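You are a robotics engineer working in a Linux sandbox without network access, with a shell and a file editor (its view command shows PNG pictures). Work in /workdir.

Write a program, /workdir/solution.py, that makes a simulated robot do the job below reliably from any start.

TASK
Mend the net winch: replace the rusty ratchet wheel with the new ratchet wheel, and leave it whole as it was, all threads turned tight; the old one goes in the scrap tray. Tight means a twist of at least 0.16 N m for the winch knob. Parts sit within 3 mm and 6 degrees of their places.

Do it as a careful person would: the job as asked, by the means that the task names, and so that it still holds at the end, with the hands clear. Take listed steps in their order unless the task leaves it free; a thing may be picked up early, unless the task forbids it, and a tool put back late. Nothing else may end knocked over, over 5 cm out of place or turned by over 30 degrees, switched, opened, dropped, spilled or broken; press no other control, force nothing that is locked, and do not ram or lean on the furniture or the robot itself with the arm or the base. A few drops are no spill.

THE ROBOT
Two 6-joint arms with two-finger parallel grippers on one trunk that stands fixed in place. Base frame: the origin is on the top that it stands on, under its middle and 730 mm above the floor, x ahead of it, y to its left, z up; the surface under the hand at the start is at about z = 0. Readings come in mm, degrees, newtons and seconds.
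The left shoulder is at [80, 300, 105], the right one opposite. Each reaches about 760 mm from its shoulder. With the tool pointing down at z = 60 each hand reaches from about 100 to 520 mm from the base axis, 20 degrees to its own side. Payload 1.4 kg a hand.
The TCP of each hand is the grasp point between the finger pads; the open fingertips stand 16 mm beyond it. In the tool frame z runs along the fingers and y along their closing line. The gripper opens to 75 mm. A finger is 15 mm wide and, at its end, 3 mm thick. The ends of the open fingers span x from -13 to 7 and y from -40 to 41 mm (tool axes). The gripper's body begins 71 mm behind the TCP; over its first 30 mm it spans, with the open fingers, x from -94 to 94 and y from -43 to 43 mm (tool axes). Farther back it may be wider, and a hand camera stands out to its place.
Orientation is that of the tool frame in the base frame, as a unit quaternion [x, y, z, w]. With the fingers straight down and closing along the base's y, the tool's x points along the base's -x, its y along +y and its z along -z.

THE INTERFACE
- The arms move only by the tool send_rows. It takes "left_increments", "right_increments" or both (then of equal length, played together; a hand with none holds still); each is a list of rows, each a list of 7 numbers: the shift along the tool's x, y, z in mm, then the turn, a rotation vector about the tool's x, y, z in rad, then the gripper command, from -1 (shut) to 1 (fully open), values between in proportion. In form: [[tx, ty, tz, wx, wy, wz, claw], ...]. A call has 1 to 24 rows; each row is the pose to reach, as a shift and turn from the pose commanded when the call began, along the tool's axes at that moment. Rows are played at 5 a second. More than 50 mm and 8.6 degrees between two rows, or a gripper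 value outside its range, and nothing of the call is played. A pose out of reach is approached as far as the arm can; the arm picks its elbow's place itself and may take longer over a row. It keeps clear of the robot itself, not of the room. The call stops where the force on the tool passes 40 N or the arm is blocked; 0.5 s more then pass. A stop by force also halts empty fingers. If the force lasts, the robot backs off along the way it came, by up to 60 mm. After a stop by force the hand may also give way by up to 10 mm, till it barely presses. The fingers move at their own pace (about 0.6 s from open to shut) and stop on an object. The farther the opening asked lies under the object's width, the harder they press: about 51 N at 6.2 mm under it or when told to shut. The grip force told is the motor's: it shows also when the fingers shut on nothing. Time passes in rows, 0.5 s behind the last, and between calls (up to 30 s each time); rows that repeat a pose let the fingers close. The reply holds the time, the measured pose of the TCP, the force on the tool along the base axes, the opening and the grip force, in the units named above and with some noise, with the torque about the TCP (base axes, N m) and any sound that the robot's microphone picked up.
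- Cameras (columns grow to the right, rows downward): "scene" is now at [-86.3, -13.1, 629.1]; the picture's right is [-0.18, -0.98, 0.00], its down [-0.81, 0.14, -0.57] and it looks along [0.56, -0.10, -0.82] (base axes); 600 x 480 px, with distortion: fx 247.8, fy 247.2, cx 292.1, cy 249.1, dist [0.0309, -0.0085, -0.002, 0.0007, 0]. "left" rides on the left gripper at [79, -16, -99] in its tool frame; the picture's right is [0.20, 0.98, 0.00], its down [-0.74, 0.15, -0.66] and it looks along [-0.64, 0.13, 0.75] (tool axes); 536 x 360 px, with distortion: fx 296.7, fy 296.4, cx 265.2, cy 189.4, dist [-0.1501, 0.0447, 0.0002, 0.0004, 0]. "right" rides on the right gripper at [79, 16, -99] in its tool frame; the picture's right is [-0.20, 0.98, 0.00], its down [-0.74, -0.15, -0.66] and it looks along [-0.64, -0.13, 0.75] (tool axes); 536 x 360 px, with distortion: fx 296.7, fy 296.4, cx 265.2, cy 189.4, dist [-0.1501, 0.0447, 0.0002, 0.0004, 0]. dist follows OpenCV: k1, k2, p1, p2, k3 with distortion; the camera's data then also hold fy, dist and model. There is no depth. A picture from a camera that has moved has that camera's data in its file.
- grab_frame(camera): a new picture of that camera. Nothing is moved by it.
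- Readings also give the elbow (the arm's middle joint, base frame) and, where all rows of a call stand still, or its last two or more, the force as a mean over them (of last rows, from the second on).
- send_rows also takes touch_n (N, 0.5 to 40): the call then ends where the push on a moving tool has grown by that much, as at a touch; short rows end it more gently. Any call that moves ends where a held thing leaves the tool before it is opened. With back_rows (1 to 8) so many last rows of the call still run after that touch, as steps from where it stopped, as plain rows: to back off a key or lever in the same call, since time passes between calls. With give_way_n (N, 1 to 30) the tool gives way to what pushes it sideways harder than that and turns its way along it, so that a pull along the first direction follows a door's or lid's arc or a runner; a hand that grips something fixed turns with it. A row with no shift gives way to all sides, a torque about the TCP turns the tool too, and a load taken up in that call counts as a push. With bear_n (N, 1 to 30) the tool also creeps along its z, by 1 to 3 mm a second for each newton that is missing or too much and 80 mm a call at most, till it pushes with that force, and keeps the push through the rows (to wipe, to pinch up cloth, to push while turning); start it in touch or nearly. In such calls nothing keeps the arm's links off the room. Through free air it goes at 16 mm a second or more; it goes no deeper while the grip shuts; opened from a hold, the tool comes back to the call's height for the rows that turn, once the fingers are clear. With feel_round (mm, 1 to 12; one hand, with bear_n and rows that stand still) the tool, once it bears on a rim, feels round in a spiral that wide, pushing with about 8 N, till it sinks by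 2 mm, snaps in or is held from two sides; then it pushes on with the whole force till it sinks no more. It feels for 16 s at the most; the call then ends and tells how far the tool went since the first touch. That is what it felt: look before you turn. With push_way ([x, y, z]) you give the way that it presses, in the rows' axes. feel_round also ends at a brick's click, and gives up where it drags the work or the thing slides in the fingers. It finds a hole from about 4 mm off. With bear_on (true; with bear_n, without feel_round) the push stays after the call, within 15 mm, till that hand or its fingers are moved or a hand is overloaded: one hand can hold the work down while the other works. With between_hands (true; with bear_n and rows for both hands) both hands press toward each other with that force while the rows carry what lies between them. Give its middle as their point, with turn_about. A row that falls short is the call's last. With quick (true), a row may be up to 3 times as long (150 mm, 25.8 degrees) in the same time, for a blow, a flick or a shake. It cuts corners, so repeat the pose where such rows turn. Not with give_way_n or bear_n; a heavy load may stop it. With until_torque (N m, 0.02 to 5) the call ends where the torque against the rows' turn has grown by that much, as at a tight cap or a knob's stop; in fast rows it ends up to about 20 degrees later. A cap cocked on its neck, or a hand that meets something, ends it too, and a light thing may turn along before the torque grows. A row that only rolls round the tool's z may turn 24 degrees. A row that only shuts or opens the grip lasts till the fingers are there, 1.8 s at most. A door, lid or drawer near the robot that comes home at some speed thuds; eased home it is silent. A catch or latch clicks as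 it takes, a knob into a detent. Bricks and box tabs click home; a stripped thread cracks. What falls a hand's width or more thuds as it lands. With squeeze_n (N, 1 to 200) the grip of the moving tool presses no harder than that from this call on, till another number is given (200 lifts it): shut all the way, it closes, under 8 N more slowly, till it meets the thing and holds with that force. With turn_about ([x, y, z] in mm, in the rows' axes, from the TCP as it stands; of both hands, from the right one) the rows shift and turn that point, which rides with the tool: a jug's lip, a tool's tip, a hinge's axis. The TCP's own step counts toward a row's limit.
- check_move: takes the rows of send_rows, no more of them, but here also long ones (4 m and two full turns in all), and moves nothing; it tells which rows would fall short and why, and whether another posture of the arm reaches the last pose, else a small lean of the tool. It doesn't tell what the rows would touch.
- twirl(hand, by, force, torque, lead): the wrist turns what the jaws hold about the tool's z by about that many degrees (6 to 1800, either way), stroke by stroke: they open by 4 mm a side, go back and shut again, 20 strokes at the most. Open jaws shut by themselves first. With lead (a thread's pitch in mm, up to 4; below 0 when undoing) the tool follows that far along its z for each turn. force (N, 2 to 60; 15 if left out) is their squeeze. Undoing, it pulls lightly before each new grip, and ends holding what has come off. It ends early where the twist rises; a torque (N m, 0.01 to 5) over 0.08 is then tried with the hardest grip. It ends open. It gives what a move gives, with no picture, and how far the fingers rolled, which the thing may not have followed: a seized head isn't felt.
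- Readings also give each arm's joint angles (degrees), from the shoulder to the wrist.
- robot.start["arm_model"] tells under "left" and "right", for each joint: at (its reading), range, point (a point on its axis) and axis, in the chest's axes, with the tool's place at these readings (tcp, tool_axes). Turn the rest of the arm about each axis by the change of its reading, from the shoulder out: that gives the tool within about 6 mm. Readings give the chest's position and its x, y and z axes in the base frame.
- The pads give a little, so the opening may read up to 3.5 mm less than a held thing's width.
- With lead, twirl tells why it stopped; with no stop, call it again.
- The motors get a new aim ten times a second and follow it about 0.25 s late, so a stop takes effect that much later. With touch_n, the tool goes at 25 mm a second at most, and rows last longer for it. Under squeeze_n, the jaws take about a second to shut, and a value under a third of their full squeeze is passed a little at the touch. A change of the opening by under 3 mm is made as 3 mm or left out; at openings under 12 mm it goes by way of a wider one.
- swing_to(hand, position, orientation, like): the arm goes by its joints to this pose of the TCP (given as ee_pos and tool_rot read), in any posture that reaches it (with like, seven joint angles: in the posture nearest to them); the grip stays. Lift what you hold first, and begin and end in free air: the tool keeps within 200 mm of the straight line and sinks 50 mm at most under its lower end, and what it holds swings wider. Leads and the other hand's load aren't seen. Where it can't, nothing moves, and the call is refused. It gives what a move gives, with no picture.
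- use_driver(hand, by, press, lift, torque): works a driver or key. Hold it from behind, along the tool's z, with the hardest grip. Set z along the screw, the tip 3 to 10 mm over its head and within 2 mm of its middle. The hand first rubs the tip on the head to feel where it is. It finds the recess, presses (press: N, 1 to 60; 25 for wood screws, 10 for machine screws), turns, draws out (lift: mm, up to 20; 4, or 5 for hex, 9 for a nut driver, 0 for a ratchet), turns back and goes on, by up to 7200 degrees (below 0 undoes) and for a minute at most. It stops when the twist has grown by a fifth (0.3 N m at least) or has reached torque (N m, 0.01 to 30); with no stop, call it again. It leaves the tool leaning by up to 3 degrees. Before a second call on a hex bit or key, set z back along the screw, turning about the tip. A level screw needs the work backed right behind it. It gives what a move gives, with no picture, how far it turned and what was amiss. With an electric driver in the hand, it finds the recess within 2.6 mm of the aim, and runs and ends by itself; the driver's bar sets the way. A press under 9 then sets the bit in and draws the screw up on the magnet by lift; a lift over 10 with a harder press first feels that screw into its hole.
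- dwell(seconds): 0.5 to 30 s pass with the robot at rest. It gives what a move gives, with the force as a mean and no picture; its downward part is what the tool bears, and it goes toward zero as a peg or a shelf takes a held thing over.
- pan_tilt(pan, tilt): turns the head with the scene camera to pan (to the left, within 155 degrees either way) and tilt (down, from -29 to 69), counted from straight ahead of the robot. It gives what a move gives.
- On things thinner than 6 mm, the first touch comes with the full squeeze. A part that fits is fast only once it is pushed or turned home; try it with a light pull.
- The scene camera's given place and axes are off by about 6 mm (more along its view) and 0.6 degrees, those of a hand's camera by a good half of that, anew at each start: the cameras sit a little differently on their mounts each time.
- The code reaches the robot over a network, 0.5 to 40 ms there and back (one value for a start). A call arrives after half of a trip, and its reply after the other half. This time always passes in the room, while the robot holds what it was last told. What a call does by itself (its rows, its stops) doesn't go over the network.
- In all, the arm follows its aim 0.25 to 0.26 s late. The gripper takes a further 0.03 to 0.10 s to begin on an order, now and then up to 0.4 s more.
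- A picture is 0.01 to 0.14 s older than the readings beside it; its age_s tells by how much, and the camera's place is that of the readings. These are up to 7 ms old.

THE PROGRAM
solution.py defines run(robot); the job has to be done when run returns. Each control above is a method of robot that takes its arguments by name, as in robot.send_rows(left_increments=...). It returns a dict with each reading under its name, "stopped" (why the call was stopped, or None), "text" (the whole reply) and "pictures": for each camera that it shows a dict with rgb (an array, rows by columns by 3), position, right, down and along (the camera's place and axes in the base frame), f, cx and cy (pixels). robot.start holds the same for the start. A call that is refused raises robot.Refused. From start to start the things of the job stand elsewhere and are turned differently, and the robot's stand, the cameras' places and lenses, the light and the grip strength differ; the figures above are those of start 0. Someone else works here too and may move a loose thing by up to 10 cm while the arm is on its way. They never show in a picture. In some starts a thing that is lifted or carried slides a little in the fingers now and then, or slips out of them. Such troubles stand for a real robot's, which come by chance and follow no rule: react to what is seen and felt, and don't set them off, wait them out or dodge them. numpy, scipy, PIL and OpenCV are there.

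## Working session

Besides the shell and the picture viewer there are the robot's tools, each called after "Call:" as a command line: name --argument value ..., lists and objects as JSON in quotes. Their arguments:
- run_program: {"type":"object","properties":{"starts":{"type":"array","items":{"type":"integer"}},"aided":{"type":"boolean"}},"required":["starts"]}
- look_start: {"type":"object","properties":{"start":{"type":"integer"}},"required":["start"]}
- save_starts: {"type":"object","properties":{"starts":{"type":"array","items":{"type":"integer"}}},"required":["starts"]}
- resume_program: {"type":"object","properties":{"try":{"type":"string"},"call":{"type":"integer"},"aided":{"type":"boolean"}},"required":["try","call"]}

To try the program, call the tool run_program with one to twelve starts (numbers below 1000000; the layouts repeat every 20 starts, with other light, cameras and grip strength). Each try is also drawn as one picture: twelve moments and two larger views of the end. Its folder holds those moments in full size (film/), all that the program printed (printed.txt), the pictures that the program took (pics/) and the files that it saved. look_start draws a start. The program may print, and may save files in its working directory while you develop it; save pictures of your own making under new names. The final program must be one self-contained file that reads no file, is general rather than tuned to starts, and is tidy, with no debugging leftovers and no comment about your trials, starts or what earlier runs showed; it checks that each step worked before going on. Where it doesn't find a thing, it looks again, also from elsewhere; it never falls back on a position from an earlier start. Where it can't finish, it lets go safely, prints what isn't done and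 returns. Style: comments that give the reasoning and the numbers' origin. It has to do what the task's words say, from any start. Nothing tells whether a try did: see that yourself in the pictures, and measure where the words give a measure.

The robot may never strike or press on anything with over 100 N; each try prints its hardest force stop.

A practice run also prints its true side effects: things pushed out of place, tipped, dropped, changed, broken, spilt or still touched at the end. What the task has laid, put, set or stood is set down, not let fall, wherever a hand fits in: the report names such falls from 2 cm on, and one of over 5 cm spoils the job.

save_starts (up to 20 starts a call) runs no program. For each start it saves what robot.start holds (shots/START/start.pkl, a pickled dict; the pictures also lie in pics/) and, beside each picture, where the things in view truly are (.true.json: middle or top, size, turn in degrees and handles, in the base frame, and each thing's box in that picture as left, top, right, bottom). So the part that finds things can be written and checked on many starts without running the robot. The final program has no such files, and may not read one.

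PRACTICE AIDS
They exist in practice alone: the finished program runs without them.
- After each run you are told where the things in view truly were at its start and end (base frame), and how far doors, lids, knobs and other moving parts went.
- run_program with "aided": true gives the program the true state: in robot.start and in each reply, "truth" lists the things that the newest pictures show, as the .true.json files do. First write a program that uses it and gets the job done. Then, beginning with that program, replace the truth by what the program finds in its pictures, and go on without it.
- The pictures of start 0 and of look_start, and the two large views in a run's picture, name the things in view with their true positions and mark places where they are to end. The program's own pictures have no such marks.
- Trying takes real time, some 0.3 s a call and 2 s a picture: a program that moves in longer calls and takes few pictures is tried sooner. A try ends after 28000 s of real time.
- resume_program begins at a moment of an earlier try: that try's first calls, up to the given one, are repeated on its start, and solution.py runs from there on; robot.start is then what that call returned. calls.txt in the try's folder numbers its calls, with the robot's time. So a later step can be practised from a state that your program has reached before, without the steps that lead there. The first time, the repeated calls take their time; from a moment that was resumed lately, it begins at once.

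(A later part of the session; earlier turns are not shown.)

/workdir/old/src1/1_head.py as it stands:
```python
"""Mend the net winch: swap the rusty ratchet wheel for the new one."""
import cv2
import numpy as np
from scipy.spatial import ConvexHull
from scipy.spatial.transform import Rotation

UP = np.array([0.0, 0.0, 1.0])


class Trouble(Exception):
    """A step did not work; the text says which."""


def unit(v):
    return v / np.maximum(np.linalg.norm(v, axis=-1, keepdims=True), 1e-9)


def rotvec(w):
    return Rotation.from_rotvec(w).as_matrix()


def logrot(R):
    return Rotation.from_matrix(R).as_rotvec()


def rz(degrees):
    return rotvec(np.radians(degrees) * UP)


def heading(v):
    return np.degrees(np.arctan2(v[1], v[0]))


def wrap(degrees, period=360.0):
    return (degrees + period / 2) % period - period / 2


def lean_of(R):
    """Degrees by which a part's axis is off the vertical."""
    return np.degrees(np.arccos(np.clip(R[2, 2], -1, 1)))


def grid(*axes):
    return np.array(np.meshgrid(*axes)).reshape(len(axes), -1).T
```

```bash
cd /workdir && cat src/1_head.py src/4_arm.py
```

```text
"""Mend the net winch: swap the rusty ratchet wheel for the new one.

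The winch is a stack on an upright shaft: ratchet wheel, drum, crank, knob. The knob is unscrewed and
put aside, the drum is lifted off with the crank riding on it, the wheels are swapped, and all goes
back in reverse. The bores have 0.6 mm of play and the arms' readings are several millimetres off, so
models of the parts are fitted to the hand cameras' pictures before each grasp and each fit.
Lengths are in mm, angles in degrees, forces in N.
"""
import cv2
import numpy as np
from scipy.linalg import block_diag
from scipy.spatial import ConvexHull
from scipy.spatial.distance import cdist
from scipy.spatial.transform import Rotation

UP = np.array([0.0, 0.0, 1.0])


class Trouble(Exception):
    """A step did not work; the text says which."""


class Slipped(Trouble):
    """A part has left the fingers."""


def unit(v):
    return v / np.maximum(np.linalg.norm(v, axis=-1, keepdims=True), 1e-9)


def rotvec(w):
    return Rotation.from_rotvec(w).as_matrix()


def logrot(R):
    return Rotation.from_matrix(R).as_rotvec()


def rz(degrees):
    c, s = np.cos(np.radians(degrees)), np.sin(np.radians(degrees))
    return np.array([[c, -s, 0], [s, c, 0], [0, 0, 1]])


def ahead(degrees):
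    return rz(degrees)[:, 0]


def heading(v):
    return np.degrees(np.arctan2(v[1], v[0]))


def wrap(degrees, period=360.0):
    return (degrees + period / 2) % period - period / 2


def lean_of(R):
    """Degrees by which a part's axis is off the vertical."""
    return np.degrees(np.arccos(np.clip(R[2, 2], -1, 1)))


def apart(a, b):
    """Level distance between points."""
    return np.linalg.norm((a - b)[..., :2], axis=-1)


def grid(*axes):
    return np.array(np.meshgrid(*axes)).reshape(len(axes), -1).T


def square(reach, step):
    """Level shifts on a grid round zero."""
    axis = np.arange(-(reach // step), reach // step + 1) * step
    return grid(axis, axis, [0.0])


def doubt(mm, degrees):
    """Covariance of a pose from the expected size of its errors, single numbers or one per axis."""
    return np.diag(np.r_[np.ones(3) * mm, np.ones(3) * np.radians(degrees)] ** 2)


class Pose:
    """A place and axes, in the base frame or riding on another pose."""

    def __init__(self, p=(0, 0, 0), R=np.eye(3), parent=None):
        self.p, self.R, self.parent = np.array(p, float), np.array(R, float), parent

    def world(self):
        if self.parent is None:
            return self.p, self.R
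        p, R = self.parent.world()
        return p + R @ self.p, R @ self.R

    def chain(self):
        return [self] + (self.parent.chain() if self.parent else [])

    def ride_on(self, parent):
        """Change the parent and stay in place."""
        p, R = self.world()
        origin, axes = parent.world() if parent else (np.zeros(3), np.eye(3))
        self.p, self.R, self.parent = (p - origin) @ axes, axes.T @ R, parent


# ---------------------------------------------------------------- the arms

JOINTS = [0, 1, 3, 4, 5, 6]  # of the seven readings, the third is a dummy
# Measured on free moves: degrees by which each joint trails its aim, and N mm it takes per radian of that.
FRICTION = np.array([0.35, 0.65, 0.7, 0.75, 0.5, 0.55])
STIFFNESS = np.array([80.0, 80, 80, 10, 10, 10]) * 1000
# Expected errors of the readings: the joints' zeros, their bending (degrees per 100 mm of lever), a shift
# of the whole arm against the bench as the scene camera saw it, and a shift of the tool on the wrist.
ERRORS = np.array([1.5, 1.2, 1.5, 4, 2.5, 2.5, 0, 0.1, 0.15, 0.5, 0.5, 0, 9, 9, 5, 1.5, 1.5, 2])
# What may change from look to look through the joints' play.
DRIFT = np.array([0.08, 0.1, 0.1, 0.25, 0.25, 0.25, 0, 0, 0, 0, 0, 0, 0.3, 0.3, 0.3, 0, 0, 0])


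def pointing(yaw, tilt):
    """Tool axes with the fingers tilted outward along a heading and closing level."""
    return rz(yaw) @ rotvec([0, np.radians(180 - tilt), 0])


class Kinematics:
    """The arm as its readings have it."""

    def __init__(self, start, side):
        model = {key: np.array(value) for key, value in start['arm_model'][side].items()}
        chest, axes = np.array(start['chest position']), np.array(start['chest axes'])
        self.at, self.limits = model['at'][JOINTS], model['range'][JOINTS]
        self.points, self.axes = chest + model['point'][JOINTS] @ axes, unit(model['axis'][JOINTS] @ axes)
        self.tcp, self.R = chest + model['tcp'] @ axes, Rotation.from_matrix((model['tool_axes'] @ axes).T).as_matrix()

    def chain(self, q):
        """A point on each joint's axis, those axes, and the tool's place and axes."""
        R, t, points, axes = np.eye(3), np.zeros(3), [], []
        for point, axis, turn in zip(self.points, self.axes, rotvec(self.axes * np.radians(q - self.at)[:, None])):
            points.append(R @ point + t)
            axes.append(R @ axis)
            t, R = t + R @ (point - turn @ point), R @ turn
        return np.array(points), np.array(axes), R @ self.tcp + t, R @ self.R

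    def forward(self, q):
        """Tool place, tool axes and the Jacobian (per radian)."""
        points, axes, p, R = self.chain(q)
        return p, R, np.vstack([np.cross(axes, p - points).T, axes.T])

    def inverse(self, p, R, q):
        """Joint angles near q for a tool pose, and the Jacobian there; None if there are none."""
        scale = np.array([1, 1, 1, 200, 200, 200])
        for _ in range(20):
            p1, R1, J = self.forward(q)
            error, A = scale * np.r_[p - p1, logrot(R @ R1.T)], scale[:, None] * J
            if np.linalg.norm(error) < 0.02:
                return q, J
            step = np.linalg.solve(A.T @ A + 4 * np.eye(6), A.T @ error)
            q = q + np.degrees(step * min(1, 0.5 / np.abs(step).max()))
        return None

    def margin(self, q):
        return min((q - self.limits[:, 0]).min(), (self.limits[:, 1] - q).min())


class Hand:
    """An arm, moved by joint aims. Poses given to it are true ones: a Kalman filter learns from each look
    how the readings err, and the aims lead by the joints' friction and by the sag under a load."""

    def __init__(self, robot, side):
        self.robot, self.side, self.mirror = robot, side, 1 if side == 'right' else -1
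        self.kin = Kinematics(robot.start, side)
        self.errors, self.looks = np.zeros(len(ERRORS)), 0
        self.sag, self.drag, self.way = np.zeros(6), FRICTION.copy(), np.zeros(6)
        self.claw, self.load, self.tool = 1.0, None, Pose()
        self.read(robot.start)
        self.aim, self.home = self.q.copy(), self.q.copy()
        # Degrees at the joints come with only millimetres at the fingertips: a shift of the arm offsets them.
        mix = np.eye(len(ERRORS))
        mix[12:15, :12] = -self.sensitivity()[:3, :12]
        self.unsure = mix @ np.diag(ERRORS ** 2) @ mix.T
        self.camera = camera_pose(robot.start['pictures'][side])
        self.camera.ride_on(self.tool)
        self.told_mount, self.told_axes = self.camera.p, self.camera.R
        self.find_camera(View(robot.start['pictures'][side], self.camera))

    def find_camera(self, view):
        """The camera sits some millimetres off its told place; the outline of the fingers shows by how much."""
        steps = np.arange(-12, 12.1, 1.5)
        shifts = grid(steps, steps, 1.4 * steps)
        scores = search(view, [self.body], [self.body], shifts @ self.camera.world()[1].T, px=10)
        self.camera.p = self.camera.p - self.camera.R @ shifts[scores.argmax()]
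        fit([(view, self.body)], [self.body], {self.camera: doubt(5, 0.2)}, reaches=(6, 4, 3))

    def true_pose(self, q):
        e = self.errors
        lever = self.kin.forward(q + e[:6])[2][2] / 100
        p, R, J = self.kin.forward(q + e[:6] + e[6:12] * lever)
        return p + e[12:15] + R @ e[15:], R, J

    def solve(self, tip, R, near=None, margin=3.0):
        """Joint readings that truly put the fingertips there, so many degrees from their ends; or None."""
        e = self.errors
        if near is None:
            roll = wrap(self.bearing(tip) - heading(R[:, 1]) + 90)
            near = self.home + [self.mirror * self.bearing(tip), -20, 30, -20, 0, self.mirror * roll]
        found = self.kin.inverse(tip - R @ (TIP + e[15:]) - e[12:15], R, near + e[:6])
        if found is not None:
            q = found[0] - e[:6] - e[6:12] * found[1][2] / 100
            if self.kin.margin(q) >= margin:
                return q
        return None

    def read(self, reply):
        self.opening, self.torque = reply[self.side + '_opening'], np.array(reply[self.side + '_wrist_torque'])
        self.force, self.q = np.array(reply[self.side + '_force']), np.array(reply[self.side + '_joint angles'])[JOINTS]
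        self.body = Body(hand_shape(self.opening, self.mirror), self.tool)
        self.refine(np.array(reply[self.side + '_ee_pos']), Rotation.from_quat(reply[self.side + '_tool_rot']).as_matrix())

    def refine(self, p, R):
        """The tool's pose is told more finely than the joint angles."""
        exact = self.kin.inverse(p, R, self.q)
        self.q = self.q if exact is None else exact[0]
        self.update()

    def update(self):
        self.tool.p, self.tool.R, self.J = self.true_pose(self.q)

    def sensitivity(self):
        """How the true tool pose changes with each of the errors."""
        J = np.radians(self.J)
        return np.hstack([J, J * self.J[2] / 100, np.eye(6, 3), np.eye(6, 3) @ self.tool.R])

    def before_look(self):
        """Covariance of the tool's pose as it is known without the coming picture."""
        self.unsure = self.unsure + np.diag(DRIFT ** 2)
        H = self.sensitivity()
        return H @ self.unsure @ H.T

    def after_look(self, covariance):
        """Learn from the tool pose that a fit has left behind."""
        p, R, H = self.tool.p, self.tool.R, self.sensitivity()
        before = H @ self.unsure @ H.T
        gain = self.unsure @ H.T @ np.linalg.inv(before)
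        for _ in range(3):
            p1, R1, _ = self.true_pose(self.q)
            self.errors = self.errors + gain @ np.r_[p - p1, logrot(R @ R1.T)]
        self.unsure = self.unsure - gain @ (before - covariance) @ gain.T
        self.looks += 1

    def links(self):
        """Upper arm and forearm as rods, which hide things from the cameras."""
        points, rods = self.kin.chain(self.q)[0], []
        for a, b, radius in ((points[0] * [1, 1, 0], points[1], 50), (points[1], points[2], 42),
                             (points[2], points[3], 62), (points[3], points[5], 45)):
            z = unit(b - a)
            x = unit(np.cross(z, [0.3, 1, 0.2]))
            rod = Round(radius, -20, np.linalg.norm(b - a) + 30, 'steel', weight=0)
            rods.append(Body([rod], Pose(a, np.c_[x, np.cross(z, x), z])))
        return rods

    def balls(self, q, load=np.zeros((0, 4))):
        """Middles and radii of balls round the hand, its load and the forearm at these joint readings."""
        p, R, _ = self.true_pose(q)
        balls = np.vstack([hand_balls(self.opening if len(load) else 75, self.mirror), load])
        joints = self.kin.chain(q)[0]
        return np.vstack([balls[:, :3] @ R.T + p, np.linspace(joints[2], joints[3], 4)]), np.r_[balls[:, 3], [55] * 4]

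    def distance(self, p):
        return apart(p, self.kin.points[0])

    def bearing(self, p):
        return heading(p - self.kin.points[0])

    def tip(self):
        return self.tool.p + self.tool.R @ TIP

    def carrying_to(self, p, yaw):
        """Fingertip place and tool axes that stand the load upright with its foot at p."""
        R = rz(yaw) @ self.load.pose.R.T
        return p + R @ (TIP - self.load.pose.p), R

    def line(self, *stops, pace=25.0, start=None):
        """Joint path on straight lines through the stops (fingertip place, tool axes), pace mm a row."""
        path = [self.q if start is None else start]
        p0, R0, _ = self.true_pose(path[0])
        p0 = p0 + R0 @ TIP
        for p1, R1 in stops:
            w = logrot(R0.T @ R1)
            n = int(max(np.linalg.norm(p1 - p0) / pace, np.degrees(np.linalg.norm(w)) / min(7.0, pace / 2))) + 1
            for k in np.arange(1, n + 1) / n:
                path.append(self.solve(p0 + k * (p1 - p0), R0 @ rotvec(k * w), path[-1], margin=0))
                if path[-1] is None:
                    raise Trouble(f'the {self.side} hand cannot reach {np.round(p1)}')
            p0, R0 = p1, R1
        return path[1:]

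    def rows(self, steps):
        p0, R0, _ = self.kin.forward(self.aim)
        poses = [(*self.kin.forward(q)[:2], claw) for q, claw in steps]
        return {self.side + '_increments': [np.r_[(p - p0) @ R0, logrot(R0.T @ R), c].tolist() for p, R, c in poses]}

    def allows(self, path):
        """Whether the robot would follow this path without meeting itself."""
        some = path[::-(len(path) // 24 + 1)][::-1]
        try:
            return 'short' not in self.robot.check_move(**self.rows([(q, self.claw) for q in some]))['text']
        except self.robot.Refused:
            return False

    def send(self, aims, claws=None, **options):
        """Play joint aims as rows, split up where they pass a row's limits; False if the robot stopped them."""
        limit, steps, last = 2.9 if options.get('quick') else 0.97, [], self.aim
        for aim, claw in zip(aims, claws or [self.claw] * len(aims)):
            aim = np.clip(aim, self.kin.limits[:, 0] + 0.3, self.kin.limits[:, 1] - 0.3)
            (p0, R0, _), (p1, R1, _) = self.kin.forward(last), self.kin.forward(aim)
            size = max(np.linalg.norm(p1 - p0) / 50, np.degrees(np.linalg.norm(logrot(R0.T @ R1))) / 8.6)
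            steps += [(q, claw) for q in np.linspace(last, aim, int(size / limit) + 2)[1:]]
            last = aim
        for first in range(0, len(steps), 24):
            reply = self.robot.send_rows(**self.rows(steps[first:first + 24]), **options)
            self.aim, self.claw = steps[first:first + 24][-1]
            self.read(reply)
            if reply['stopped'] or any('out of reach' in key for key in reply):
                self.aim, self.way = self.q.copy(), np.zeros(6)
                return False
        return True

    def strain(self, q, push):
        """Degrees by which the aims must lie beyond q to carry the load and push with that force."""
        _, R, J = self.kin.forward(q + self.errors[:6])
        wrench = np.r_[push, np.cross(R @ TIP, push)].astype(float)
        if self.load:
            lift, pose = self.load.weight * UP, self.load.pose
            wrench += np.r_[lift, np.cross(R @ (pose.p + pose.R @ self.load.centre), lift)]
        return self.sag + np.degrees(J.T @ wrench / STIFFNESS)

    def lead(self, path, push=(0, 0, 0), start=None):
        """Aims that run ahead of the path by each joint's friction."""
        aims, turned = [], self.q if start is None else start
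        for q in path:
            moved = np.abs(q - turned) > 0.1
            self.way, turned = np.where(moved, np.sign(q - turned), self.way), np.where(moved, q, turned)
            aims.append(q + self.strain(q, push) + self.way * self.drag)
        return aims

    def follow(self, path, free=True, push=(0, 0, 0), **options):
        """Run along a joint path. In free air, what it misses the end by trims the sag and the friction."""
        before, aims = self.q, self.lead(path, push)
        done = self.send(aims + aims[-1:], **options)
        if done and free:
            miss = np.clip(path[-1] - self.q, -1.5, 1.5) * (np.abs(self.q - before) > 0.4)
            self.sag = self.sag + 0.35 * miss
            self.drag = np.clip(self.drag + 0.15 * self.way * miss, 0.5 * FRICTION, 2 * FRICTION)
        return done

    def move(self, *stops, pace=25.0, **options):
        return self.follow(self.line(*stops, pace=pace), **options)

    def nudge(self, tip, R, point=TIP, height=1.0):
        """One small step that brings a point of the tool closer to where that pose has it.

        A joint that starts to move jumps by some 0.15 degrees, so of all choices of joints to move
        the one is taken that is likely to end best; height is the weight of an error in height.
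        """
        p, R1, J = self.true_pose(self.q)
        J[:3] += np.cross(J[3:].T, R1 @ point).T
        scale = np.array([1, 1, height, 30, 30, 25])
        error = scale * np.r_[tip + R @ (point - TIP) - p - R1 @ point, logrot(R @ R1.T)]
        J, choices = np.radians(J) * scale[:, None], []
        for use in grid(*[(False, True)] * 6)[1:]:
            step = np.zeros(6)
            step[use] = np.linalg.lstsq(J[:, use], error, rcond=None)[0]
            choices.append((np.sum((error - J @ step) ** 2) + np.sum((0.15 * J[:, use]) ** 2), step))
        step = min(choices, key=lambda choice: choice[0])[1]
        way = np.sign(step)
        fresh = self.q + step + self.strain(self.q, (0, 0, 0)) + way * self.drag
        further = np.where(way == self.way, self.aim + 0.7 * step, fresh)
        aim = np.where(way == 0, self.aim, way * np.maximum(way * fresh, way * further))
        self.way = np.where(way == 0, self.way, way)
        self.send([aim, aim])

    def relax(self, claw=None):
        """Aim at where the arm is, so that it neither pushes nor springs away; then work the fingers."""
        self.way, aim = np.zeros(6), self.q + self.strain(self.q, (0, 0, 0))
        self.send([aim] * 3, [self.claw, self.claw, self.claw if claw is None else claw])

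    def check_hold(self):
        if self.load and self.opening < self.load.width - 4:
            raise Slipped(f'the {self.load.name} has slipped from the {self.side} hand')

    def shut(self):
        self.send([self.aim] * 2, [-1.0] * 2)

    def picture(self):
        pic = self.robot.grab_frame(camera=self.side)['pictures'][self.side]
        told = camera_pose(pic)  # newer than the last readings: the arm creeps on a little
        R = told.R @ self.told_axes.T
        self.refine(told.p - R @ self.told_mount, R)
        return View(pic, self.camera)


def claw_for(opening):
    return float(np.clip(opening / 37.5 - 1, -1, 1))
```

```bash
cd /workdir && cat src/5_bench.py src/3_shapes.py
```

```text
# ---------------------------------------------------------------- where things are

SEEN = 0.25  # support from which a fit is trusted: right ones get 0.3 to 0.8, wrong ones under 0.15
STEP = 4.0  # of the overhead map
MAP = np.stack(np.meshgrid(np.arange(60, 540, STEP), np.arange(-560, 460, STEP), [0.0], indexing='ij'), -1)[:, :, 0]


def mean_over(values, shown, inner, outer):
    """Mean of a map's values over a ring round each cell, and the share of that ring that shows."""
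    steps = np.arange(-int(outer / STEP), int(outer / STEP) + 1) * STEP
    radius = np.hypot(*np.meshgrid(steps, steps))
    ring = ((radius >= inner) & (radius <= outer)).astype(float)
    total, count = (cv2.filter2D(x * shown.astype(float), -1, ring, borderType=cv2.BORDER_CONSTANT) for x in (values, 1))
    return total / np.maximum(count, 1), np.abs(count) / ring.sum()


class Bench:
    """The hands and the things. The scene camera tells roughly where a thing is, the hand cameras exactly."""

    def __init__(self, robot):
        self.robot = robot
        self.hands = Hand(robot, 'left'), Hand(robot, 'right')
        self.table = Body([Prism(rect(-300, 1200, -1200, 1200), -20, 0, 'wood', weight=0)], Pose())
        self.board = Body([Prism(rect(-150, 150, -330, 330), BOARD_TOP - 0.1, BOARD_TOP, 'board')], Pose())
        self.plate = Part('winch', plate_shape(), 90, 360)
        self.tray = Part('scrap tray', tray_shape(), 62, 90)
        # Tilts of 25 degrees and more keep the gripper's body off the shaft's top while it holds a low part.
        wheel = dict(radius=40, period=90, seat=35, width=21, low=9.5, depth=6, tilts=(27, 33, 38), weight=2.0)
        self.old = Part('rusty wheel', wheel_shape('rust', 'rust'), centre=(0, 0, 5), **wheel)
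        self.new = Part('new wheel', wheel_shape('steel', 'bright'), centre=(0, 0, 5), **wheel)
        self.drum = Part('drum', drum_shape(), 27.5, 360, seat=41, bore=15, width=54, low=22, depth=13,
                         tilts=(36, 42, 30), weight=5.4, centre=(8, 0, 45))
        self.crank = Part('crank', crank_shape(), 23, 360, seat=54.3)
        self.knob = Part('knob', knob_shape(), 17.5, 0, seat=115, width=35, low=4.5, depth=5,
                         tilts=(12, 18, 24, 30), weight=0.2, centre=(0, 0, 7))
        self.parts = self.plate, self.tray, self.old, self.new, self.drum, self.crank, self.knob

    def known(self):
        return [part for part in self.parts if part.place]

    def other(self, hand):
        return self.hands[hand is self.hands[0]]

    def riding(self, pose):
        """The parts that move with a pose."""
        return [part for part in self.known() if pose in part.pose.chain()]

    def scene(self):
        return [self.table, self.board, *self.known(), *[b for hand in self.hands for b in (hand.body, *hand.links())]]

    def in_tray(self, p):
        return self.tray.place and np.all(np.abs((p - self.tray.at()) @ self.tray.pose.R)[:2] < 45)

    def floor(self, p):
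        """Height of what lies under a point: the board, the tray's floor or the table."""
        if self.in_tray(p):
            return self.tray.at()[2] + TRAY_FLOOR
        return BOARD_TOP if self.inset(p) > 0 else 0.0

    def inset(self, p):
        """How far points lie inside the board's outline."""
        return ([150, 330] - np.abs((p - self.board.at()) @ self.board.pose.R)[..., :2]).min(-1)

    def seat(self, part, yaw=0.0, z=None):
        """Note that a part is on the winch, at that yaw from the plate's; in its seat unless a height is given."""
        part.pose.parent, part.place = (self.drum if part is self.crank else self.plate).pose, 'winch'
        part.pose.p, part.pose.R = (part.seat if z is None else z) * UP, rz(yaw)

    def seated(self, part):
        return part.place == 'winch' and part is not self.knob and abs(part.pose.p[2] - part.seat) < 3

    def stand(self, part, p, yaw):
        """Note that a part stands loose at p."""
        part.place = None
        z = 0.0 if part is self.plate else self.floor(p)
        part.pose.p, part.pose.R, part.pose.parent, part.place = np.r_[p[:2], z], rz(yaw), None, 'loose'

    # ------------------------------------------------------------ the scene camera

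    def overview(self):
        pic = self.robot.grab_frame(camera='scene')['pictures']['scene']
        return View(pic, camera_pose(pic))

    def find_board(self, view):
        self.board.pose.p, best = np.array([310.0, -60, 0]), (0, None, 0)
        shifts, scene = square(240, 5), [self.table, self.board]
        shifts = shifts[np.abs(shifts[:, 0]) <= 90]
        for yaw in range(-12, 13, 2):
            self.board.pose.R = rz(yaw)
            scores = search(view, [self.board], scene, shifts, px=12, width=2.5)
            best = max(best, (scores.max(), scores.argmax(), yaw), key=lambda b: b[0])
        self.board.pose.p, self.board.pose.R = self.board.pose.p + shifts[best[1]], rz(best[2])
        sets, _ = fit([(view, self.board)], self.scene(), {self.board.pose: doubt((20, 20, 0.01), (0.01, 0.01, 5))})
        return support(sets, self.board) > SEEN

    def suspects(self, view, part):
        """Up to three places, the likeliest first, where a blob of the part's colour and size is to be seen."""
        X = MAP + (BOARD_TOP + min(part.points[:, 2].max() / 2, 15)) * UP
        uv, rays = view.project(X), (X - view.eye()).reshape(-1, 3)
        logs = np.log(view.sample(uv) + 10)
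        chroma = logs - logs.mean(-1, keepdims=True)
        others = [body for body in self.scene()[2:] if body not in self.riding(part.pose)]
        hidden = (cast(others, view.eye(), unit(rays))[1] >= 0).reshape(X.shape[:2])
        shown = view.inside(uv) & ~cv2.dilate(hidden.astype(np.uint8), np.ones((5, 5))).astype(bool)
        inset = self.inset(X)
        board = np.median(logs[shown & (inset > 15)], axis=0)
        # Hues are taken against the board's, which cancels the colour cast.
        chroma -= board - board.mean()
        if part is self.plate:
            like = chroma[..., 2] - chroma[..., 0] > 0.3
        elif part is self.tray:
            like = chroma[..., 0] - chroma[..., 1] > 0.7
        else:
            # Neither board nor wood, nor the blend of the two along the board's edge.
            wood = np.median(chroma[shown & (inset < -10) & (inset > -40)], axis=0)
            blend = np.where(inset > 8, 0, np.clip(chroma @ wood / (wood @ wood), np.where(inset < -8, 0.7, 0), 1.4))
            odd = np.linalg.norm(chroma - blend[..., None] * wood, axis=-1)
            shade = np.where(inset > 8, np.abs((logs - board).mean(-1)), 0)
            like = np.clip((np.hypot(odd, 0.12 * shade) - 0.025) / 0.03, 0, 1)
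        inside, share = mean_over(like, shown, 0, 0.9 * part.radius)
        score = (inside - 0.7 * mean_over(like, shown, 1.3 * part.radius, 1.7 * part.radius)[0]) * share ** 0.3
        score[(inset < -70) | (X[..., 0] > self.board.at()[0] + 165)] = 0  # the leaflet stands behind the board
        places = []
        while len(places) < 3 and score.max() > 0.25:
            places.append(MAP[np.unravel_index(score.argmax(), score.shape)])
            score[apart(MAP, places[-1]) < 2 * part.radius] = 0
        return places

    def scan(self, view, part, reach, yaws):
        """Shift and turn a loose part to where its edges match the picture best."""
        bodies, scene, start, best = self.riding(part.pose), self.scene(), part.pose.R, (-1, None, None)
        pixel = np.linalg.norm(part.at() - view.eye()) / view.f
        step = max(1.2 * pixel, reach / 30)
        shifts = square(reach, step)
        for yaw in yaws:
            part.pose.R = rz(yaw) @ start
            scores = search(view, bodies, scene, shifts, px=5, width=max(1.5, 0.7 * step / pixel))
            best = max(best, (scores.max(), shifts[scores.argmax()], part.pose.R), key=lambda b: b[0])
        part.pose.p, part.pose.R = part.pose.p + best[1], best[2]

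    def spot(self, view, part, not_at=()):
        """Find a loose part in a picture of the scene camera: by its colour, then by its edges."""
        before, part.place = (part.pose.p, part.pose.R), None
        for place in self.suspects(view, part):
            if any(apart(place, p) < 25 for p in not_at):
                continue
            self.stand(part, place, part.yaw())
            self.scan(view, part, part.radius, [0])
            if part.period:
                self.scan(view, part, 6, np.arange(0, part.period, 4))
            bodies, free = self.riding(part.pose), {part.pose: doubt((8, 8, 0.01), (0.01, 0.01, 8))}
            sets, _ = fit([(view, body) for body in bodies], self.scene(), free, reaches=(5, 4, 3))
            if support(sets, *bodies) > SEEN:
                return True
        (part.pose.p, part.pose.R), part.place = before, None
        return False

    def survey(self):
        """Find the board, the winch and the tray; the head turns if they are not all in view."""
        for part in (self.old, self.drum, self.crank, self.knob):
            self.seat(part)
        for pan in (None, 0, 20, -20):
            if pan is not None:
                self.robot.pan_tilt(pan=pan, tilt=56)
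            view = self.overview()
            if self.find_board(view) and self.spot(view, self.plate) and self.spot(view, self.tray):
                self.spot(view, self.new)  # an arm may hide it for now
                return
        raise Trouble('the winch, its board or the tray is not to be seen')

    # ------------------------------------------------------------ the hand cameras

    def align(self, hand, view, covariance):
        """Turn the hand's estimate about its camera till the winch lies roughly where the picture has it."""
        eye, axes = view.pose.world()
        to = self.plate.at() + 60 * UP - eye
        J = np.c_[np.eye(3), np.cross(np.eye(3), eye + to - hand.tool.p).T]
        reach = np.clip(3 * np.sqrt(np.trace(J @ covariance @ J.T)), 6, 60)
        shifts = square(reach, 1.5) @ axes.T
        shift = shifts[search(view, self.riding(self.plate.pose), self.scene(), shifts).argmax()]
        turn = rotvec(np.cross(unit(to + shift), unit(to)))
        hand.tool.p, hand.tool.R = eye + turn @ (hand.tool.p - eye), turn @ hand.tool.R

    def slide(self, hand, view):
        """Shift and turn the load between the pads to where its edges match best."""
        pose, best = hand.load.pose, (-1, None, None)
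        shifts, start = square(16, 1.0)[:, [0, 2, 1]], pose.R
        for turn in np.radians(np.arange(-15, 16, 5)):
            pose.R = rotvec([0, turn, 0]) @ start
            scores = search(view, self.riding(hand.tool), self.scene(), shifts @ hand.tool.R.T, width=2)
            best = max(best, (scores.max(), shifts[scores.argmax()], pose.R), key=lambda b: b[0])
        pose.p, pose.R = pose.p + best[1], best[2]

    def freedom(self, part):
        """How far a part may be from where it is thought to be."""
        if part is self.plate:
            return doubt((0.7, 0.7, 0.01), (0.01, 0.01, 0.5))  # it stands loose and is easily nudged
        if part.place == 'hand':
            return doubt((2.5, 0.7, 2.5), (1.5, 3, 1.5))
        if part.place == 'winch':
            return doubt((0.4, 0.4, 0.15 if self.seated(part) else 2), (0.2, 0.2, 3))  # the play of bores and squares
        return doubt((10, 10, 0.3), (0.1, 0.1, 10))

    def look(self, *hands, seek=None):
        """Fit the models to new pictures of those hands' cameras, and return the parts that were seen.

        It corrects the hands' poses, the winch if it is in view, the hands' loads and the part sought.
        """
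        views = {hand: hand.picture() for hand in hands}
        free = {hand.tool: hand.before_look() for hand in hands}
        facing = [hand for hand, view in views.items() if view.inside(view.project(self.plate.at() + 60 * UP), 20)]
        heads = [self.plate] * bool(facing) + [hand.load for hand in hands if hand.load]
        if seek and seek.place == 'loose' and seek not in heads:
            heads.append(seek)
        groups = {head: self.riding(head.pose) for head in heads}
        parts = [part for group in groups.values() for part in group]
        free.update({part.pose: self.freedom(part) for part in parts})
        before = {pose: (pose.p, pose.R) for pose in free}
        expected = dict(before)
        for part in parts:
            if part.place == 'winch':
                z = part.seat if self.seated(part) else part.pose.p[2]
                expected[part.pose] = z * UP, rz(heading(part.pose.R[:, 0]))
        targets = [(view, part) for hand, view in views.items() for part in parts
                   if hand in facing or part not in groups.get(self.plate, ())]
        for hand in facing:
            self.align(hand, views[hand], free[hand.tool])
        missing = [head for head in heads if head is seek]
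        # What is not found near its place is sought as far off as someone may have moved it.
        for reach in (25, 115):
            for head in missing:
                head.pose.p, head.pose.R = before[head.pose]
                if head.place == 'hand':
                    holder = next(hand for hand in hands if hand.load is head)
                    self.slide(holder, views[holder])
                else:
                    self.sweep(views[facing[0] if head is self.plate else hands[0]], head, reach)
                    free[head.pose] = doubt((10, 10, 0.01 if head is self.plate else 0.3), (0.01, 0.01, 10))
                expected[head.pose] = head.pose.p, head.pose.R
            rough = missing or min(hand.looks for hand in hands) < 2
            sets, after = fit(targets, self.scene(), free, (12, 8, 5, 3) if rough else (7, 4, 3), expected)
            missing = [head for head in heads if support(sets, *groups[head]) < SEEN]
            if not missing:
                break
        for pose in (part.pose for head in missing for part in groups[head]):
            pose.p, pose.R = before[pose]
        for hand in hands:
            if any(head not in missing and head.place != 'hand' for head in heads):
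                hand.after_look(after[hand.tool])
            hand.update()
        return {part for head in heads if head not in missing for part in groups[head] if support(sets, part) > SEEN * 0.8}

    def sweep(self, view, part, reach):
        """Search a hand camera's picture for a loose part within that reach, and find how it is turned."""
        yaw, wheel = part.yaw(), part in (self.old, self.new)
        self.scan(view, part, reach, (0, 7.5, 15) if wheel else [0])
        if wheel:
            # The teeth look the same every 22.5 degrees; once they are matched, the hub alone decides.
            self.scan(view, part, 4, np.arange(-10, 11, 2.5))
            fit([(view, part)], self.scene(), {part.pose: doubt((5, 5, 2), (1, 1, 5))}, reaches=(5, 3))
            self.scan(view, part, 0, np.arange(0, 90, 22.5))
        elif part.period:
            self.scan(view, part, 4, np.arange(-30, 31, 5) if reach < 50 else np.arange(0, part.period, 5))
        self.stand(part, part.at(), yaw + wrap(part.yaw() - yaw, part.period or 360))

    def on_shaft(self, hand, part):
        """Whether a part that was let fall hangs on the shaft; if so, its height and yaw are noted."""
        last, yaw, part.place = part.at(), part.yaw() - self.plate.yaw(), None
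        self.look(hand)
        view, best, heights = hand.picture(), (-1, 0, 0), np.arange(part.seat, SHAFT_TOP)
        for turn in np.arange(-45, 46, 3) if part.period else [0]:
            self.seat(part, yaw + turn)
            scores = search(view, self.riding(part.pose), self.scene(), np.outer(heights - part.seat, UP))
            best = max(best, (scores.max(), yaw + turn, heights[scores.argmax()]))
        self.seat(part, *best[1:])
        if part in self.look(hand):
            return True
        self.stand(part, last, yaw + self.plate.yaw())
        return False
# ---------------------------------------------------------------- the things of the job

# All sizes were measured by fitting these shapes to pictures from several sides.
BOARD_TOP, TRAY_FLOOR, SHAFT_TOP = 11.0, 4.0, 131.0
TIP = np.array([0.5, 0.0, 16.0])  # between the fingertips, in the tool frame


def rect(x0, x1, y0, y1):
    return [(x0, y0), (x1, y0), (x1, y1), (x0, y1)]


def plate_shape():
    """Origin under the shaft, x towards the pawl: plate, feet, screws, pawl and shaft."""
    pawl = [(52.5, -35.4), (65.5, -36.4), (66.7, 1.4), (59.5, 12.8)]
    return [Prism(rect(-60, 100, -50, 50), 21, 26.4, 'blue', fillet=1.5, rims=(0, 1)),
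            *[Prism(rect(-58, 98, y - 6, y + 6), BOARD_TOP, 21, 'blue', weight=0) for y in (-42, 42)],
            *[Round(4.7, 26.4, 27.3, 'screw', (x, y), rims=(0, 1)) for x in (-50, 90) for y in (-40, 40)],
            Prism(pawl, 40.5, 40.8, 'bright', weight=0.5, rims=(0, 1)),
            Round(5.0, 26.4, SHAFT_TOP, 'steel')]


def tray_shape():
    corners = [rz(90 * k) @ ((half - 11) * np.array([1, 1, 0]) + 11 * ahead(a)) + z * UP
               for half, z in ((61.2, 0), (62.5, 28)) for k in range(4) for a in (0, 30, 60, 90)]
    return [Hull(corners, 'red', hollow=True)]


def wheel_shape(disc, hub):
    """Sixteen saw teeth, the square hub and the dark mouth of its bore."""
    teeth = [r * ahead(22.5 * k + 1.2)[:2] for k in range(16) for r in (34.5, 40.0)]
    return [Prism(teeth, 0, 6, disc), Prism(rect(-10.5, 10.5, -10.5, 10.5), 6, 20.8, hub),
            Round(5.6, 20.8, 20.9, 'black', rims=(0, 1))]


def drum_shape():
    return [Round(27.5, 0, 6, 'black'), Round(26.85, 6, 49.7, 'strap', rims=(1, 0)), Round(27.5, 49.7, 54.4, 'black')]


def crank_shape():
    arm = [(20, -9), *[(83.5, 0) + 9 * ahead(a)[:2] for a in range(-90, 91, 30)], (20, 9)]
    return [Round(22.9, 0, 20, 'steel'), Prism(arm, 0, 4.6, 'steel'),
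            Round(5.5, 4.6, 29.4, 'red', (83.5, 0), 10.6, rims=(1, 0)),
            Round(10.6, 29.4, 41.4, 'red', (83.5, 0), 9.05, rims=(0, 1))]


def knob_shape():
    return [Round(17.45, 1.2, 13.9, 'black'), Round(6.8, 13.9, 14.1, 'brass', rims=(0, 1))]


# Sections of the two finger wedges: tool z, then x of the near and far side, y of the inner and outer.
FINGERS = (((16.0, 7.0, -5.0, -0.6, 2.9), (-8.6, 7.1, -25.9, 0.9, 7.0),
            (-52.3, 7.4, -62.9, 3.5, 25.4), (-61, 7.4, -70.3, 4.0, 25.8)),
           ((16.8, 5.9, -6.5, 0.1, 3.4), (-5.7, 5.6, -24.6, 0.4, 7.0),
            (-46.9, 4.9, -57.9, 1.0, 24.0), (-61, 4.7, -69.2, 1.2, 24.7)))


def hand_shape(opening, mirror):
    """Rail and motor, which only hide things, and the fingers; the left hand mirrors the right."""
    solids = [Prism(rect(-50, 12, -95, 95), -85, -61, 'finger', weight=0),
              Round(36, -190, -85, 'finger', (-12, 0), weight=0)]
    for sections, way in zip(FINGERS, (mirror, -mirror)):
        rings = [[(x, way * (opening / 2 + y), z) for x in (near, far) for y in (inner, outer)]
                 for z, near, far, inner, outer in sections]
        solids += [Hull(rings[0] + rings[1], 'finger'), Hull(rings[1] + rings[2] + rings[3], 'finger')]
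    return solids


def hand_balls(opening, mirror):
    """Balls (x, y, z, radius) that wrap the fingers, the rail, the motor and the camera."""
    fingers = [(x, side * (opening / 2 + y), z, r) for side in (-1, 1)
               for x, y, z, r in ((0, 1, 11, 8), (-7, 3, -5, 16), (-18, 7, -28, 25), (-45, 12, -55, 26))]
    rail = [(-15, y, -78, 30) for y in (-72, -36, 0, 36, 72)]
    return np.array(fingers + rail + [(-8, 0, -125, 42), (-8, 0, -180, 45), (86, 16 * mirror, -104, 30)])


class Part(Body):
    """A thing that can be moved, with what the job needs to know of it.

    seat: height of its foot on the shaft.   bore: height of its bore's mouth above its foot.
    width: across the grip.   low: height of the fingers' lowest corner above its foot.
    depth: how far above the fingertips the pads should bear.   tilts: of the tool, best first.
    period: the turn after which it looks the same, 0 if it is round.
    weight, centre: what the arm has to carry, and where; measured from the arm's sag.
    """

    def __init__(self, name, solids, radius, period, seat=0.0, bore=0.0, width=0.0, low=0.0, depth=0.0, tilts=(),
                 weight=0.0, centre=(0, 0, 0)):
        super().__init__(solids, Pose(), name)
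        self.radius, self.period, self.seat, self.bore = radius, period, seat, bore
        self.width, self.low, self.depth, self.tilts = width, low, depth, tilts
        self.weight, self.centre = weight, np.array(centre, float)
        self.place = None  # None while not found, else 'winch', 'hand' or 'loose'
        # Points on its edges as seen from above, for keeping clear of it.
        self.points = np.vstack([e[0] for s in solids for e in s.edges(np.array([1.0, 2.0, 5000.0]), 14)])

    def cloud(self):
        p, R = self.pose.world()
        return self.points @ R.T + p
```

```bash
cd /workdir && cat src/2_vision.py
```

```text
# ---------------------------------------------------------------- solids, and fitting them to pictures

# Typical picture colours. Only the direction of the step between two of them is used, so light and
# colour cast matter little. Bare steel mirrors its surroundings and has no colour to expect.
COLOURS = dict(blue=(58, 82, 135), board=(112, 124, 122), wood=(205, 165, 115), rust=(112, 74, 58),
               black=(45, 45, 45), strap=(165, 163, 150), red=(185, 45, 38), finger=(56, 54, 52),
               screw=(95, 95, 95), brass=(120, 100, 50), bright=(150, 150, 152), steel=None)

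# A solid tells where rays hit it, and gives points on the edges that an eye may see: each with the
# edge's direction and the outward side. Its weight is the trust in those edges; 0 only hides others.


def along(a, b, step):
    m = max(1, int(np.linalg.norm(b - a) / step))
    return a + np.outer((np.arange(m) + 0.5) / m, b - a), np.tile(unit(b - a), (m, 1))


def nonzero(x):
    return np.where(np.abs(x) < 1e-9, 1e-9, x)


class Round:
    """An upright cylinder, or with r1 a cone; rims tells whether its lower and upper rim show."""

    def __init__(self, r, z0, z1, colour, at=(0, 0), r1=None, weight=1.0, rims=(1, 1)):
        self.r0, self.r1, self.z0, self.z1 = r, r if r1 is None else r1, z0, z1
        self.colour, self.at, self.weight, self.rims = colour, np.array([*at, 0.0]), weight, rims
        self.slope = (self.r1 - self.r0) / (z1 - z0)
        self.centre = self.at + [0, 0, (z0 + z1) / 2]
        self.size = np.hypot(max(self.r0, self.r1), (z1 - z0) / 2)

    def hit(self, o, d):
        o, k = o - self.at, self.slope
        r = self.r0 + k * (o[2] - self.z0)
        a = d[:, 0] ** 2 + d[:, 1] ** 2 - (k * d[:, 2]) ** 2
        b = d[:, :2] @ o[:2] - r * k * d[:, 2]
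        disc = b * b - a * (o[:2] @ o[:2] - r * r)
        t = (-b - np.sqrt(np.maximum(disc, 0))) / nonzero(a)
        z = o[2] + t * d[:, 2]
        best = np.where((disc > 0) & (t > 0) & (z >= self.z0) & (z <= self.z1), t, np.inf)
        for z, r in ((self.z0, self.r0), (self.z1, self.r1)):
            t = (z - o[2]) / nonzero(d[:, 2])
            inside = (t > 0) & (np.linalg.norm(o[:2] + t[:, None] * d[:, :2], axis=1) <= r)
            best = np.where(inside, np.minimum(t, best), best)
        return best

    def edges(self, eye, step):
        out, e, k = [], eye - self.at, self.slope
        for z, r, shows in zip((self.z0, self.z1), (self.r0, self.r1), self.rims):
            if shows:
                a = np.linspace(0, 2 * np.pi, max(12, int(2 * np.pi * r / step)), endpoint=False)
                n = np.c_[np.cos(a), np.sin(a), 0 * a]
                out.append((self.at + r * n + z * UP, np.cross(UP, n), n))
        c = (self.r0 + k * (e[2] - self.z0)) / max(np.hypot(e[0], e[1]), 1e-6)
        if self.z1 - self.z0 > 2.5 and abs(c) < 1:
            for side in (-1, 1):
                n = ahead(heading(e) + side * np.degrees(np.arccos(c)))
                P, T = along(self.at + self.r0 * n + self.z0 * UP, self.at + self.r1 * n + self.z1 * UP, step)
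                out.append((P, T, np.tile(n, (len(P), 1))))
        return out


class Prism:
    """An upright prism on an anticlockwise outline; with a fillet its edges show only in outline."""

    def __init__(self, corners, z0, z1, colour, weight=1.0, fillet=0.0, rims=(1, 1)):
        self.a = np.array(corners, float)
        self.e = np.roll(self.a, -1, 0) - self.a
        self.n = unit(np.c_[self.e[:, 1], -self.e[:, 0], 0 * self.e[:, 0]])
        self.z0, self.z1, self.colour, self.weight, self.fillet, self.rims = z0, z1, colour, weight, fillet, rims
        self.centre = np.r_[self.a.mean(0), (z0 + z1) / 2]
        self.size = np.hypot(np.linalg.norm(self.a - self.centre[:2], axis=1).max(), (z1 - z0) / 2)

    def hit(self, o, d):
        rel = self.a - o[:2]
        den = nonzero(np.outer(d[:, 0], self.e[:, 1]) - np.outer(d[:, 1], self.e[:, 0]))
        t = (rel[:, 0] * self.e[:, 1] - rel[:, 1] * self.e[:, 0]) / den
        u = (np.outer(d[:, 1], rel[:, 0]) - np.outer(d[:, 0], rel[:, 1])) / den
        crosses = (u >= 0) & (u < 1)
        z = o[2] + t * d[:, 2:]
        best = np.where(crosses & (t > 0) & (z >= self.z0) & (z <= self.z1), t, np.inf).min(1)
        for z in (self.z0, self.z1):
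            tz = (z - o[2]) / nonzero(d[:, 2])
            inside = (tz > 0) & ((crosses & (t > tz[:, None])).sum(1) % 2 == 1)
            best = np.where(inside, np.minimum(tz, best), best)
        return best

    def edges(self, eye, step):
        out = []
        for i, (a, e, n) in enumerate(zip(self.a, self.e, self.n)):
            facing = (eye[:2] - a) @ n[:2] > 0
            for z, up, shows in zip((self.z0, self.z1), (-1, 1), self.rims):
                outline = facing != ((eye[2] - z) * up > 0)
                if shows and (outline or facing and not self.fillet):
                    P, T = along(np.r_[a, z], np.r_[a + e, z], step)
                    if self.fillet:
                        m = unit(np.cross(T, P - eye))
                        P = P + self.fillet * (m * np.sign(m @ (n + up * UP))[:, None] - n - up * UP)
                    out.append((P, T, np.tile(n, (len(P), 1))))
            if self.z1 - self.z0 > 4 and not self.fillet:
                P, T = along(np.r_[a, self.z0], np.r_[a, self.z1], step)
                out.append((P, T, np.tile(unit(n + self.n[i - 1]), (len(P), 1))))
        return out


class Hull:
    """The convex hull of some corners, of which only the outline shows; a hollow one is open at the top."""

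    def __init__(self, corners, colour, hollow=False):
        self.v, self.colour, self.weight, self.hollow = np.array(corners, float), colour, 1.0, hollow
        self.hull = ConvexHull(self.v)
        self.centre = self.v.mean(0)
        self.size = np.linalg.norm(self.v - self.centre, axis=1).max()

    def hit(self, o, d):
        eq = self.hull.equations
        den = nonzero(d @ eq[:, :3].T)
        t = -(eq[:, :3] @ o + eq[:, 3]) / den
        near, far = np.where(den < 0, t, -np.inf).max(1), np.where(den > 0, t, np.inf).min(1)
        into = self.hollow & (o[2] + near * d[:, 2] > self.v[:, 2].max() - 0.01)
        return np.where((near < far) & (near > 0), np.where(into, far - 2, near), np.inf)  # walls 2 mm thick

    def edges(self, eye, step):
        eq, out = self.hull.equations, []
        seen = eq[:, :3] @ eye + eq[:, 3] > 0
        for i in np.flatnonzero(seen):
            for k, j in enumerate(self.hull.neighbors[i]):
                if not seen[j]:
                    P, T = along(*self.v[np.delete(self.hull.simplices[i], k)], step)
                    out.append((P, T, np.tile(unit(eq[i, :3] + eq[j, :3]), (len(P), 1))))
        return out


class Body:
    def __init__(self, solids, pose, name=''):
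        self.solids, self.pose, self.name = solids, pose, name

    def at(self):
        return self.pose.world()[0]

    def yaw(self):
        return heading(self.pose.world()[1][:, 0])


def cast(bodies, eye, d):
    """Distance along each ray to the first solid, and that solid's number."""
    best, which, k = np.full(len(d), np.inf), np.full(len(d), -1), 0
    for body in bodies:
        p, R = body.pose.world()
        o, local = (eye - p) @ R, d @ R
        for s in body.solids:
            c = s.centre - o
            near = np.flatnonzero(c @ c - np.maximum(local @ c, 0) ** 2 <= s.size ** 2)
            if len(near):
                t = s.hit(o, local[near])
                closer = t < best[near]
                best[near[closer]], which[near[closer]] = t[closer], k
            k += 1
    return best, which


def camera_pose(pic):
    axes = np.c_[pic['right'], pic['down'], pic['along']]
    return Pose(pic['position'], Rotation.from_matrix(axes).as_matrix())


class View:
    """A picture and the pose of its camera."""

    def __init__(self, pic, pose):
        self.pic, self.pose, self.f = pic, pose, pic['f']
        self.rgb = cv2.GaussianBlur(pic['rgb'].astype(np.float32), (0, 0), 0.6)
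        self.h, self.w = self.rgb.shape[:2]

    def eye(self):
        return self.pose.world()[0]

    def project(self, X):
        p, R = self.pose.world()
        c = (X - p) @ R
        z = np.maximum(c[..., 2], 1e-3)
        x, y = np.clip(c[..., 0] / z, -2, 2), np.clip(c[..., 1] / z, -2, 2)
        k1, k2, p1, p2, k3 = self.pic.get('dist', np.zeros(5))
        r2 = x * x + y * y
        g = 1 + r2 * (k1 + r2 * (k2 + r2 * k3))
        u, v = x * g + 2 * p1 * x * y + p2 * (r2 + 2 * x * x), y * g + p1 * (r2 + 2 * y * y) + 2 * p2 * x * y
        return np.stack([self.pic['cx'] + self.f * u, self.pic['cy'] + self.pic.get('fy', self.f) * v], -1)

    def inside(self, uv, margin=3):
        return np.all((uv >= margin) & (uv < np.array([self.w, self.h]) - margin), axis=-1)

    def sample(self, uv):
        flat = uv.reshape(len(uv), -1, 2).astype(np.float32)
        colours = cv2.remap(self.rgb, flat, None, cv2.INTER_LINEAR, borderMode=cv2.BORDER_REPLICATE)
        return colours.reshape(*uv.shape[:-1], 3)


def tone(logstep):
    """A step in log colour with most of its brightness taken out, since shadows change that."""
    return logstep - 0.6 * logstep.mean(-1, keepdims=True)


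class Edges:
    """The points of a body's edges that a view can see, some px pixels apart."""

    def __init__(self, view, body, scene, px=4.0):
        self.view, self.body = view, body
        eye, (p, R) = view.eye(), body.pose.world()
        local = (eye - p) @ R
        solids = [s for b in scene for s in b.solids]
        first = sum(len(b.solids) for b in scene[:scene.index(body)])
        pieces = [(*e, np.full(len(e[0]), first + k)) for k, s in enumerate(body.solids) if s.weight
                  for e in s.edges(local, px * np.linalg.norm(local - s.centre) / view.f)]
        P, T, N, own = (np.concatenate(x) for x in zip(*pieces))
        keep = view.inside(view.project(P @ R.T + p))
        P, T, N, own = P[keep], T[keep], N[keep], own[keep]
        X = P @ R.T + p
        dist = np.linalg.norm(X - eye, axis=1)
        across = np.cross(T @ R.T, unit(X - eye))
        M = unit(across) * (dist / view.f)[:, None]  # one pixel across the edge
        # Three rays a point: is it hidden, and what lies on either side of it?
        t, which = cast(scene, eye, unit(np.vstack([X + 0.3 * N @ R.T, X + 1.5 * M, X - 1.5 * M]) - eye))
        _, plus, minus = which.reshape(3, -1)
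        keep = (t[:len(X)] > dist - 1.2) & ((plus == own) | (minus == own)) & (np.linalg.norm(across, axis=1) > 0.25)
        logs = np.log(np.array([COLOURS[s.colour] or (np.nan,) * 3 for s in solids] + [(np.nan,) * 3]) + 10.0)
        step = tone(logs[plus] - logs[minus])
        size = np.linalg.norm(step, axis=1)
        # Between like colours an edge shows only on shiny metal.
        keep &= ~(size < 0.1) | np.array([s.colour in ('steel', 'bright') for s in solids])[own]
        self.known, self.step = (size >= 0.1)[keep], np.nan_to_num(unit(step))[keep]
        self.weight = (np.array([s.weight for s in solids])[own] * np.where(size < 0.1, 0.5, 1))[keep]
        self.P, self.T, self.M = P[keep], T[keep], (M @ R)[keep]

    def placed(self):
        p, R = self.body.pose.world()
        return self.P @ R.T + p, self.M @ R.T, self.T @ R.T

    def strength(self, step, colour):
        """How well colour steps (per pixel, across the edge) match the expected ones: 0 to 1."""
        g = tone(step / (colour + 10))
        size = np.linalg.norm(g, axis=-1) + 1e-6
        match = np.maximum((g * self.step[:, None]).sum(-1), 0) / size
        # Steps of 3.5 % a pixel stand clear of the cameras' grain.
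        return size ** 2 / (size ** 2 + 0.035 ** 2) * np.where(self.known[:, None], match ** 2, 0.6)

    def measure(self, reach):
        """Look so many pixels across every edge point for the three likeliest colour steps."""
        X, M, T = self.placed()
        uv = self.view.project(X)
        across, lengthwise = self.view.project(X + M) - uv, unit(self.view.project(X + 0.1 * T) - uv)
        s = np.arange(-reach - 1.5, reach + 1.6, 0.5)
        at = uv[:, None] + s[:, None] * across[:, None]
        profile = sum(self.view.sample(at + k * lengthwise[:, None]) for k in (-1.3, 0, 1.3)) / 3
        step = (profile[:, 4:] + profile[:, 3:-1] - profile[:, 1:-3] - profile[:, :-4]) / 3
        score = self.strength(step, profile[:, 2:-2]) * self.view.inside(at[:, 2:-2], 1)
        size = np.linalg.norm(step, axis=-1)
        a, b, c = size[:, :-2], size[:, 1:-1], size[:, 2:]
        score = score[:, 1:-1] * ((b > a) & (b >= c))
        where = s[3:-3] + 0.25 * (a - c) / np.minimum(a - 2 * b + c, -1e-6)  # the top of a parabola
        top = np.argsort(-score, axis=1)[:, :3]
        self.score = np.take_along_axis(score, top, 1)
        self.where = np.where(self.score > 0, np.take_along_axis(where, top, 1), 0)
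        p, R = self.view.pose.world()
        self.X0, self.M0 = (X - p) @ R, M @ R / (M * M).sum(1, keepdims=True)

    def offsets(self):
        """Pixels from the model's edges, as the poses now stand, to the steps found; points; pixels per mm."""
        p, R = self.view.pose.world()
        X = self.placed()[0]
        c = (X - p) @ R
        depth = np.linalg.norm(c, axis=1) / np.linalg.norm(self.X0, axis=1)
        return self.where - (((c - self.X0) * self.M0).sum(1) / depth)[:, None], X, self.M0 @ R.T / depth[:, None]

    def support(self):
        """For each point, how surely the picture has its edge within a pixel."""
        return (self.score * np.exp(-0.5 * self.offsets()[0] ** 2)).max(1)


def fit(targets, scene, free, reaches=(8, 5, 3), expected=None):
    """Move the free poses till the edges of the targets [(view, body)] lie on the pictures' colour steps.

    free gives each pose's covariance round where it is expected (by default where it stands).
    Returns the edges and the poses' covariances after the fit.
    """
    poses = list(free)
    expected = [(expected or {}).get(q, (q.p, q.R)) for q in poses]
    prior = np.linalg.inv(block_diag(*free.values()))
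    for reach in reaches:
        sets = [e for e in (Edges(view, body, scene) for view, body in targets) if len(e.P)]
        for e in sets:
            e.measure(reach)
        # Gauss-Newton; each point leans on the steps near it, and ever nearer ones as the fit closes in.
        for width in np.geomspace(reach / 2, max(reach / 4.5, 0.7), 6):
            H = prior.copy()
            g = prior @ np.concatenate([np.r_[p - q.p, logrot(R @ q.R.T)] for q, (p, R) in zip(poses, expected)])
            for e in sets:
                r, X, M = e.offsets()
                w = e.score * np.exp(-0.5 * (r / width) ** 2)
                w = w / (w.sum(1, keepdims=True) + 0.25) * e.weight[:, None] / (2.0 * width) ** 2
                J = np.zeros((len(X), len(poses), 6))
                for sign, chain in ((1, e.body.pose.chain()), (-1, e.view.pose.chain())):
                    for q in filter(free.__contains__, chain):
                        axes = q.parent.world()[1] if q.parent else np.eye(3)
                        J[:, poses.index(q)] += sign * np.c_[M @ axes, np.cross(X - q.world()[0], M) @ axes]
                J = J.reshape(len(X), -1)
                H += J.T @ (J * w.sum(1)[:, None])
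                g += J.T @ (w * r).sum(1)
            for q, d in zip(poses, np.linalg.solve(H, g).reshape(-1, 6)):
                q.p, q.R = q.p + d[:3], rotvec(d[3:]) @ q.R
    C = np.linalg.inv(H)
    return sets, {q: C[6 * k:6 * k + 6, 6 * k:6 * k + 6] for k, q in enumerate(poses)}


def support(sets, *bodies):
    """Mean support of those bodies' edges; a body that is barely in view gets little."""
    found = [e.support() for e in sets if e.body in bodies]
    return sum(s.sum() for s in found) / max(sum(len(s) for s in found), 25)


def search(view, bodies, scene, shifts, px=6.0, width=1.5):
    """For each shift of the bodies, how well their edges meet colour steps that wide in pixels."""
    total, weight = np.zeros(len(shifts)), 1e-9
    for e in (Edges(view, body, scene, px) for body in bodies):
        if len(e.P):
            X, M, _ = e.placed()
            a, b = (view.project((X + side * width * M)[:, None] + shifts) for side in (-1, 1))
            ca, cb = view.sample(a), view.sample(b)
            total += e.weight @ (e.strength((cb - ca) / 3, (ca + cb) / 2) * view.inside(a))
            weight += e.weight.sum()
    return total / weight
```

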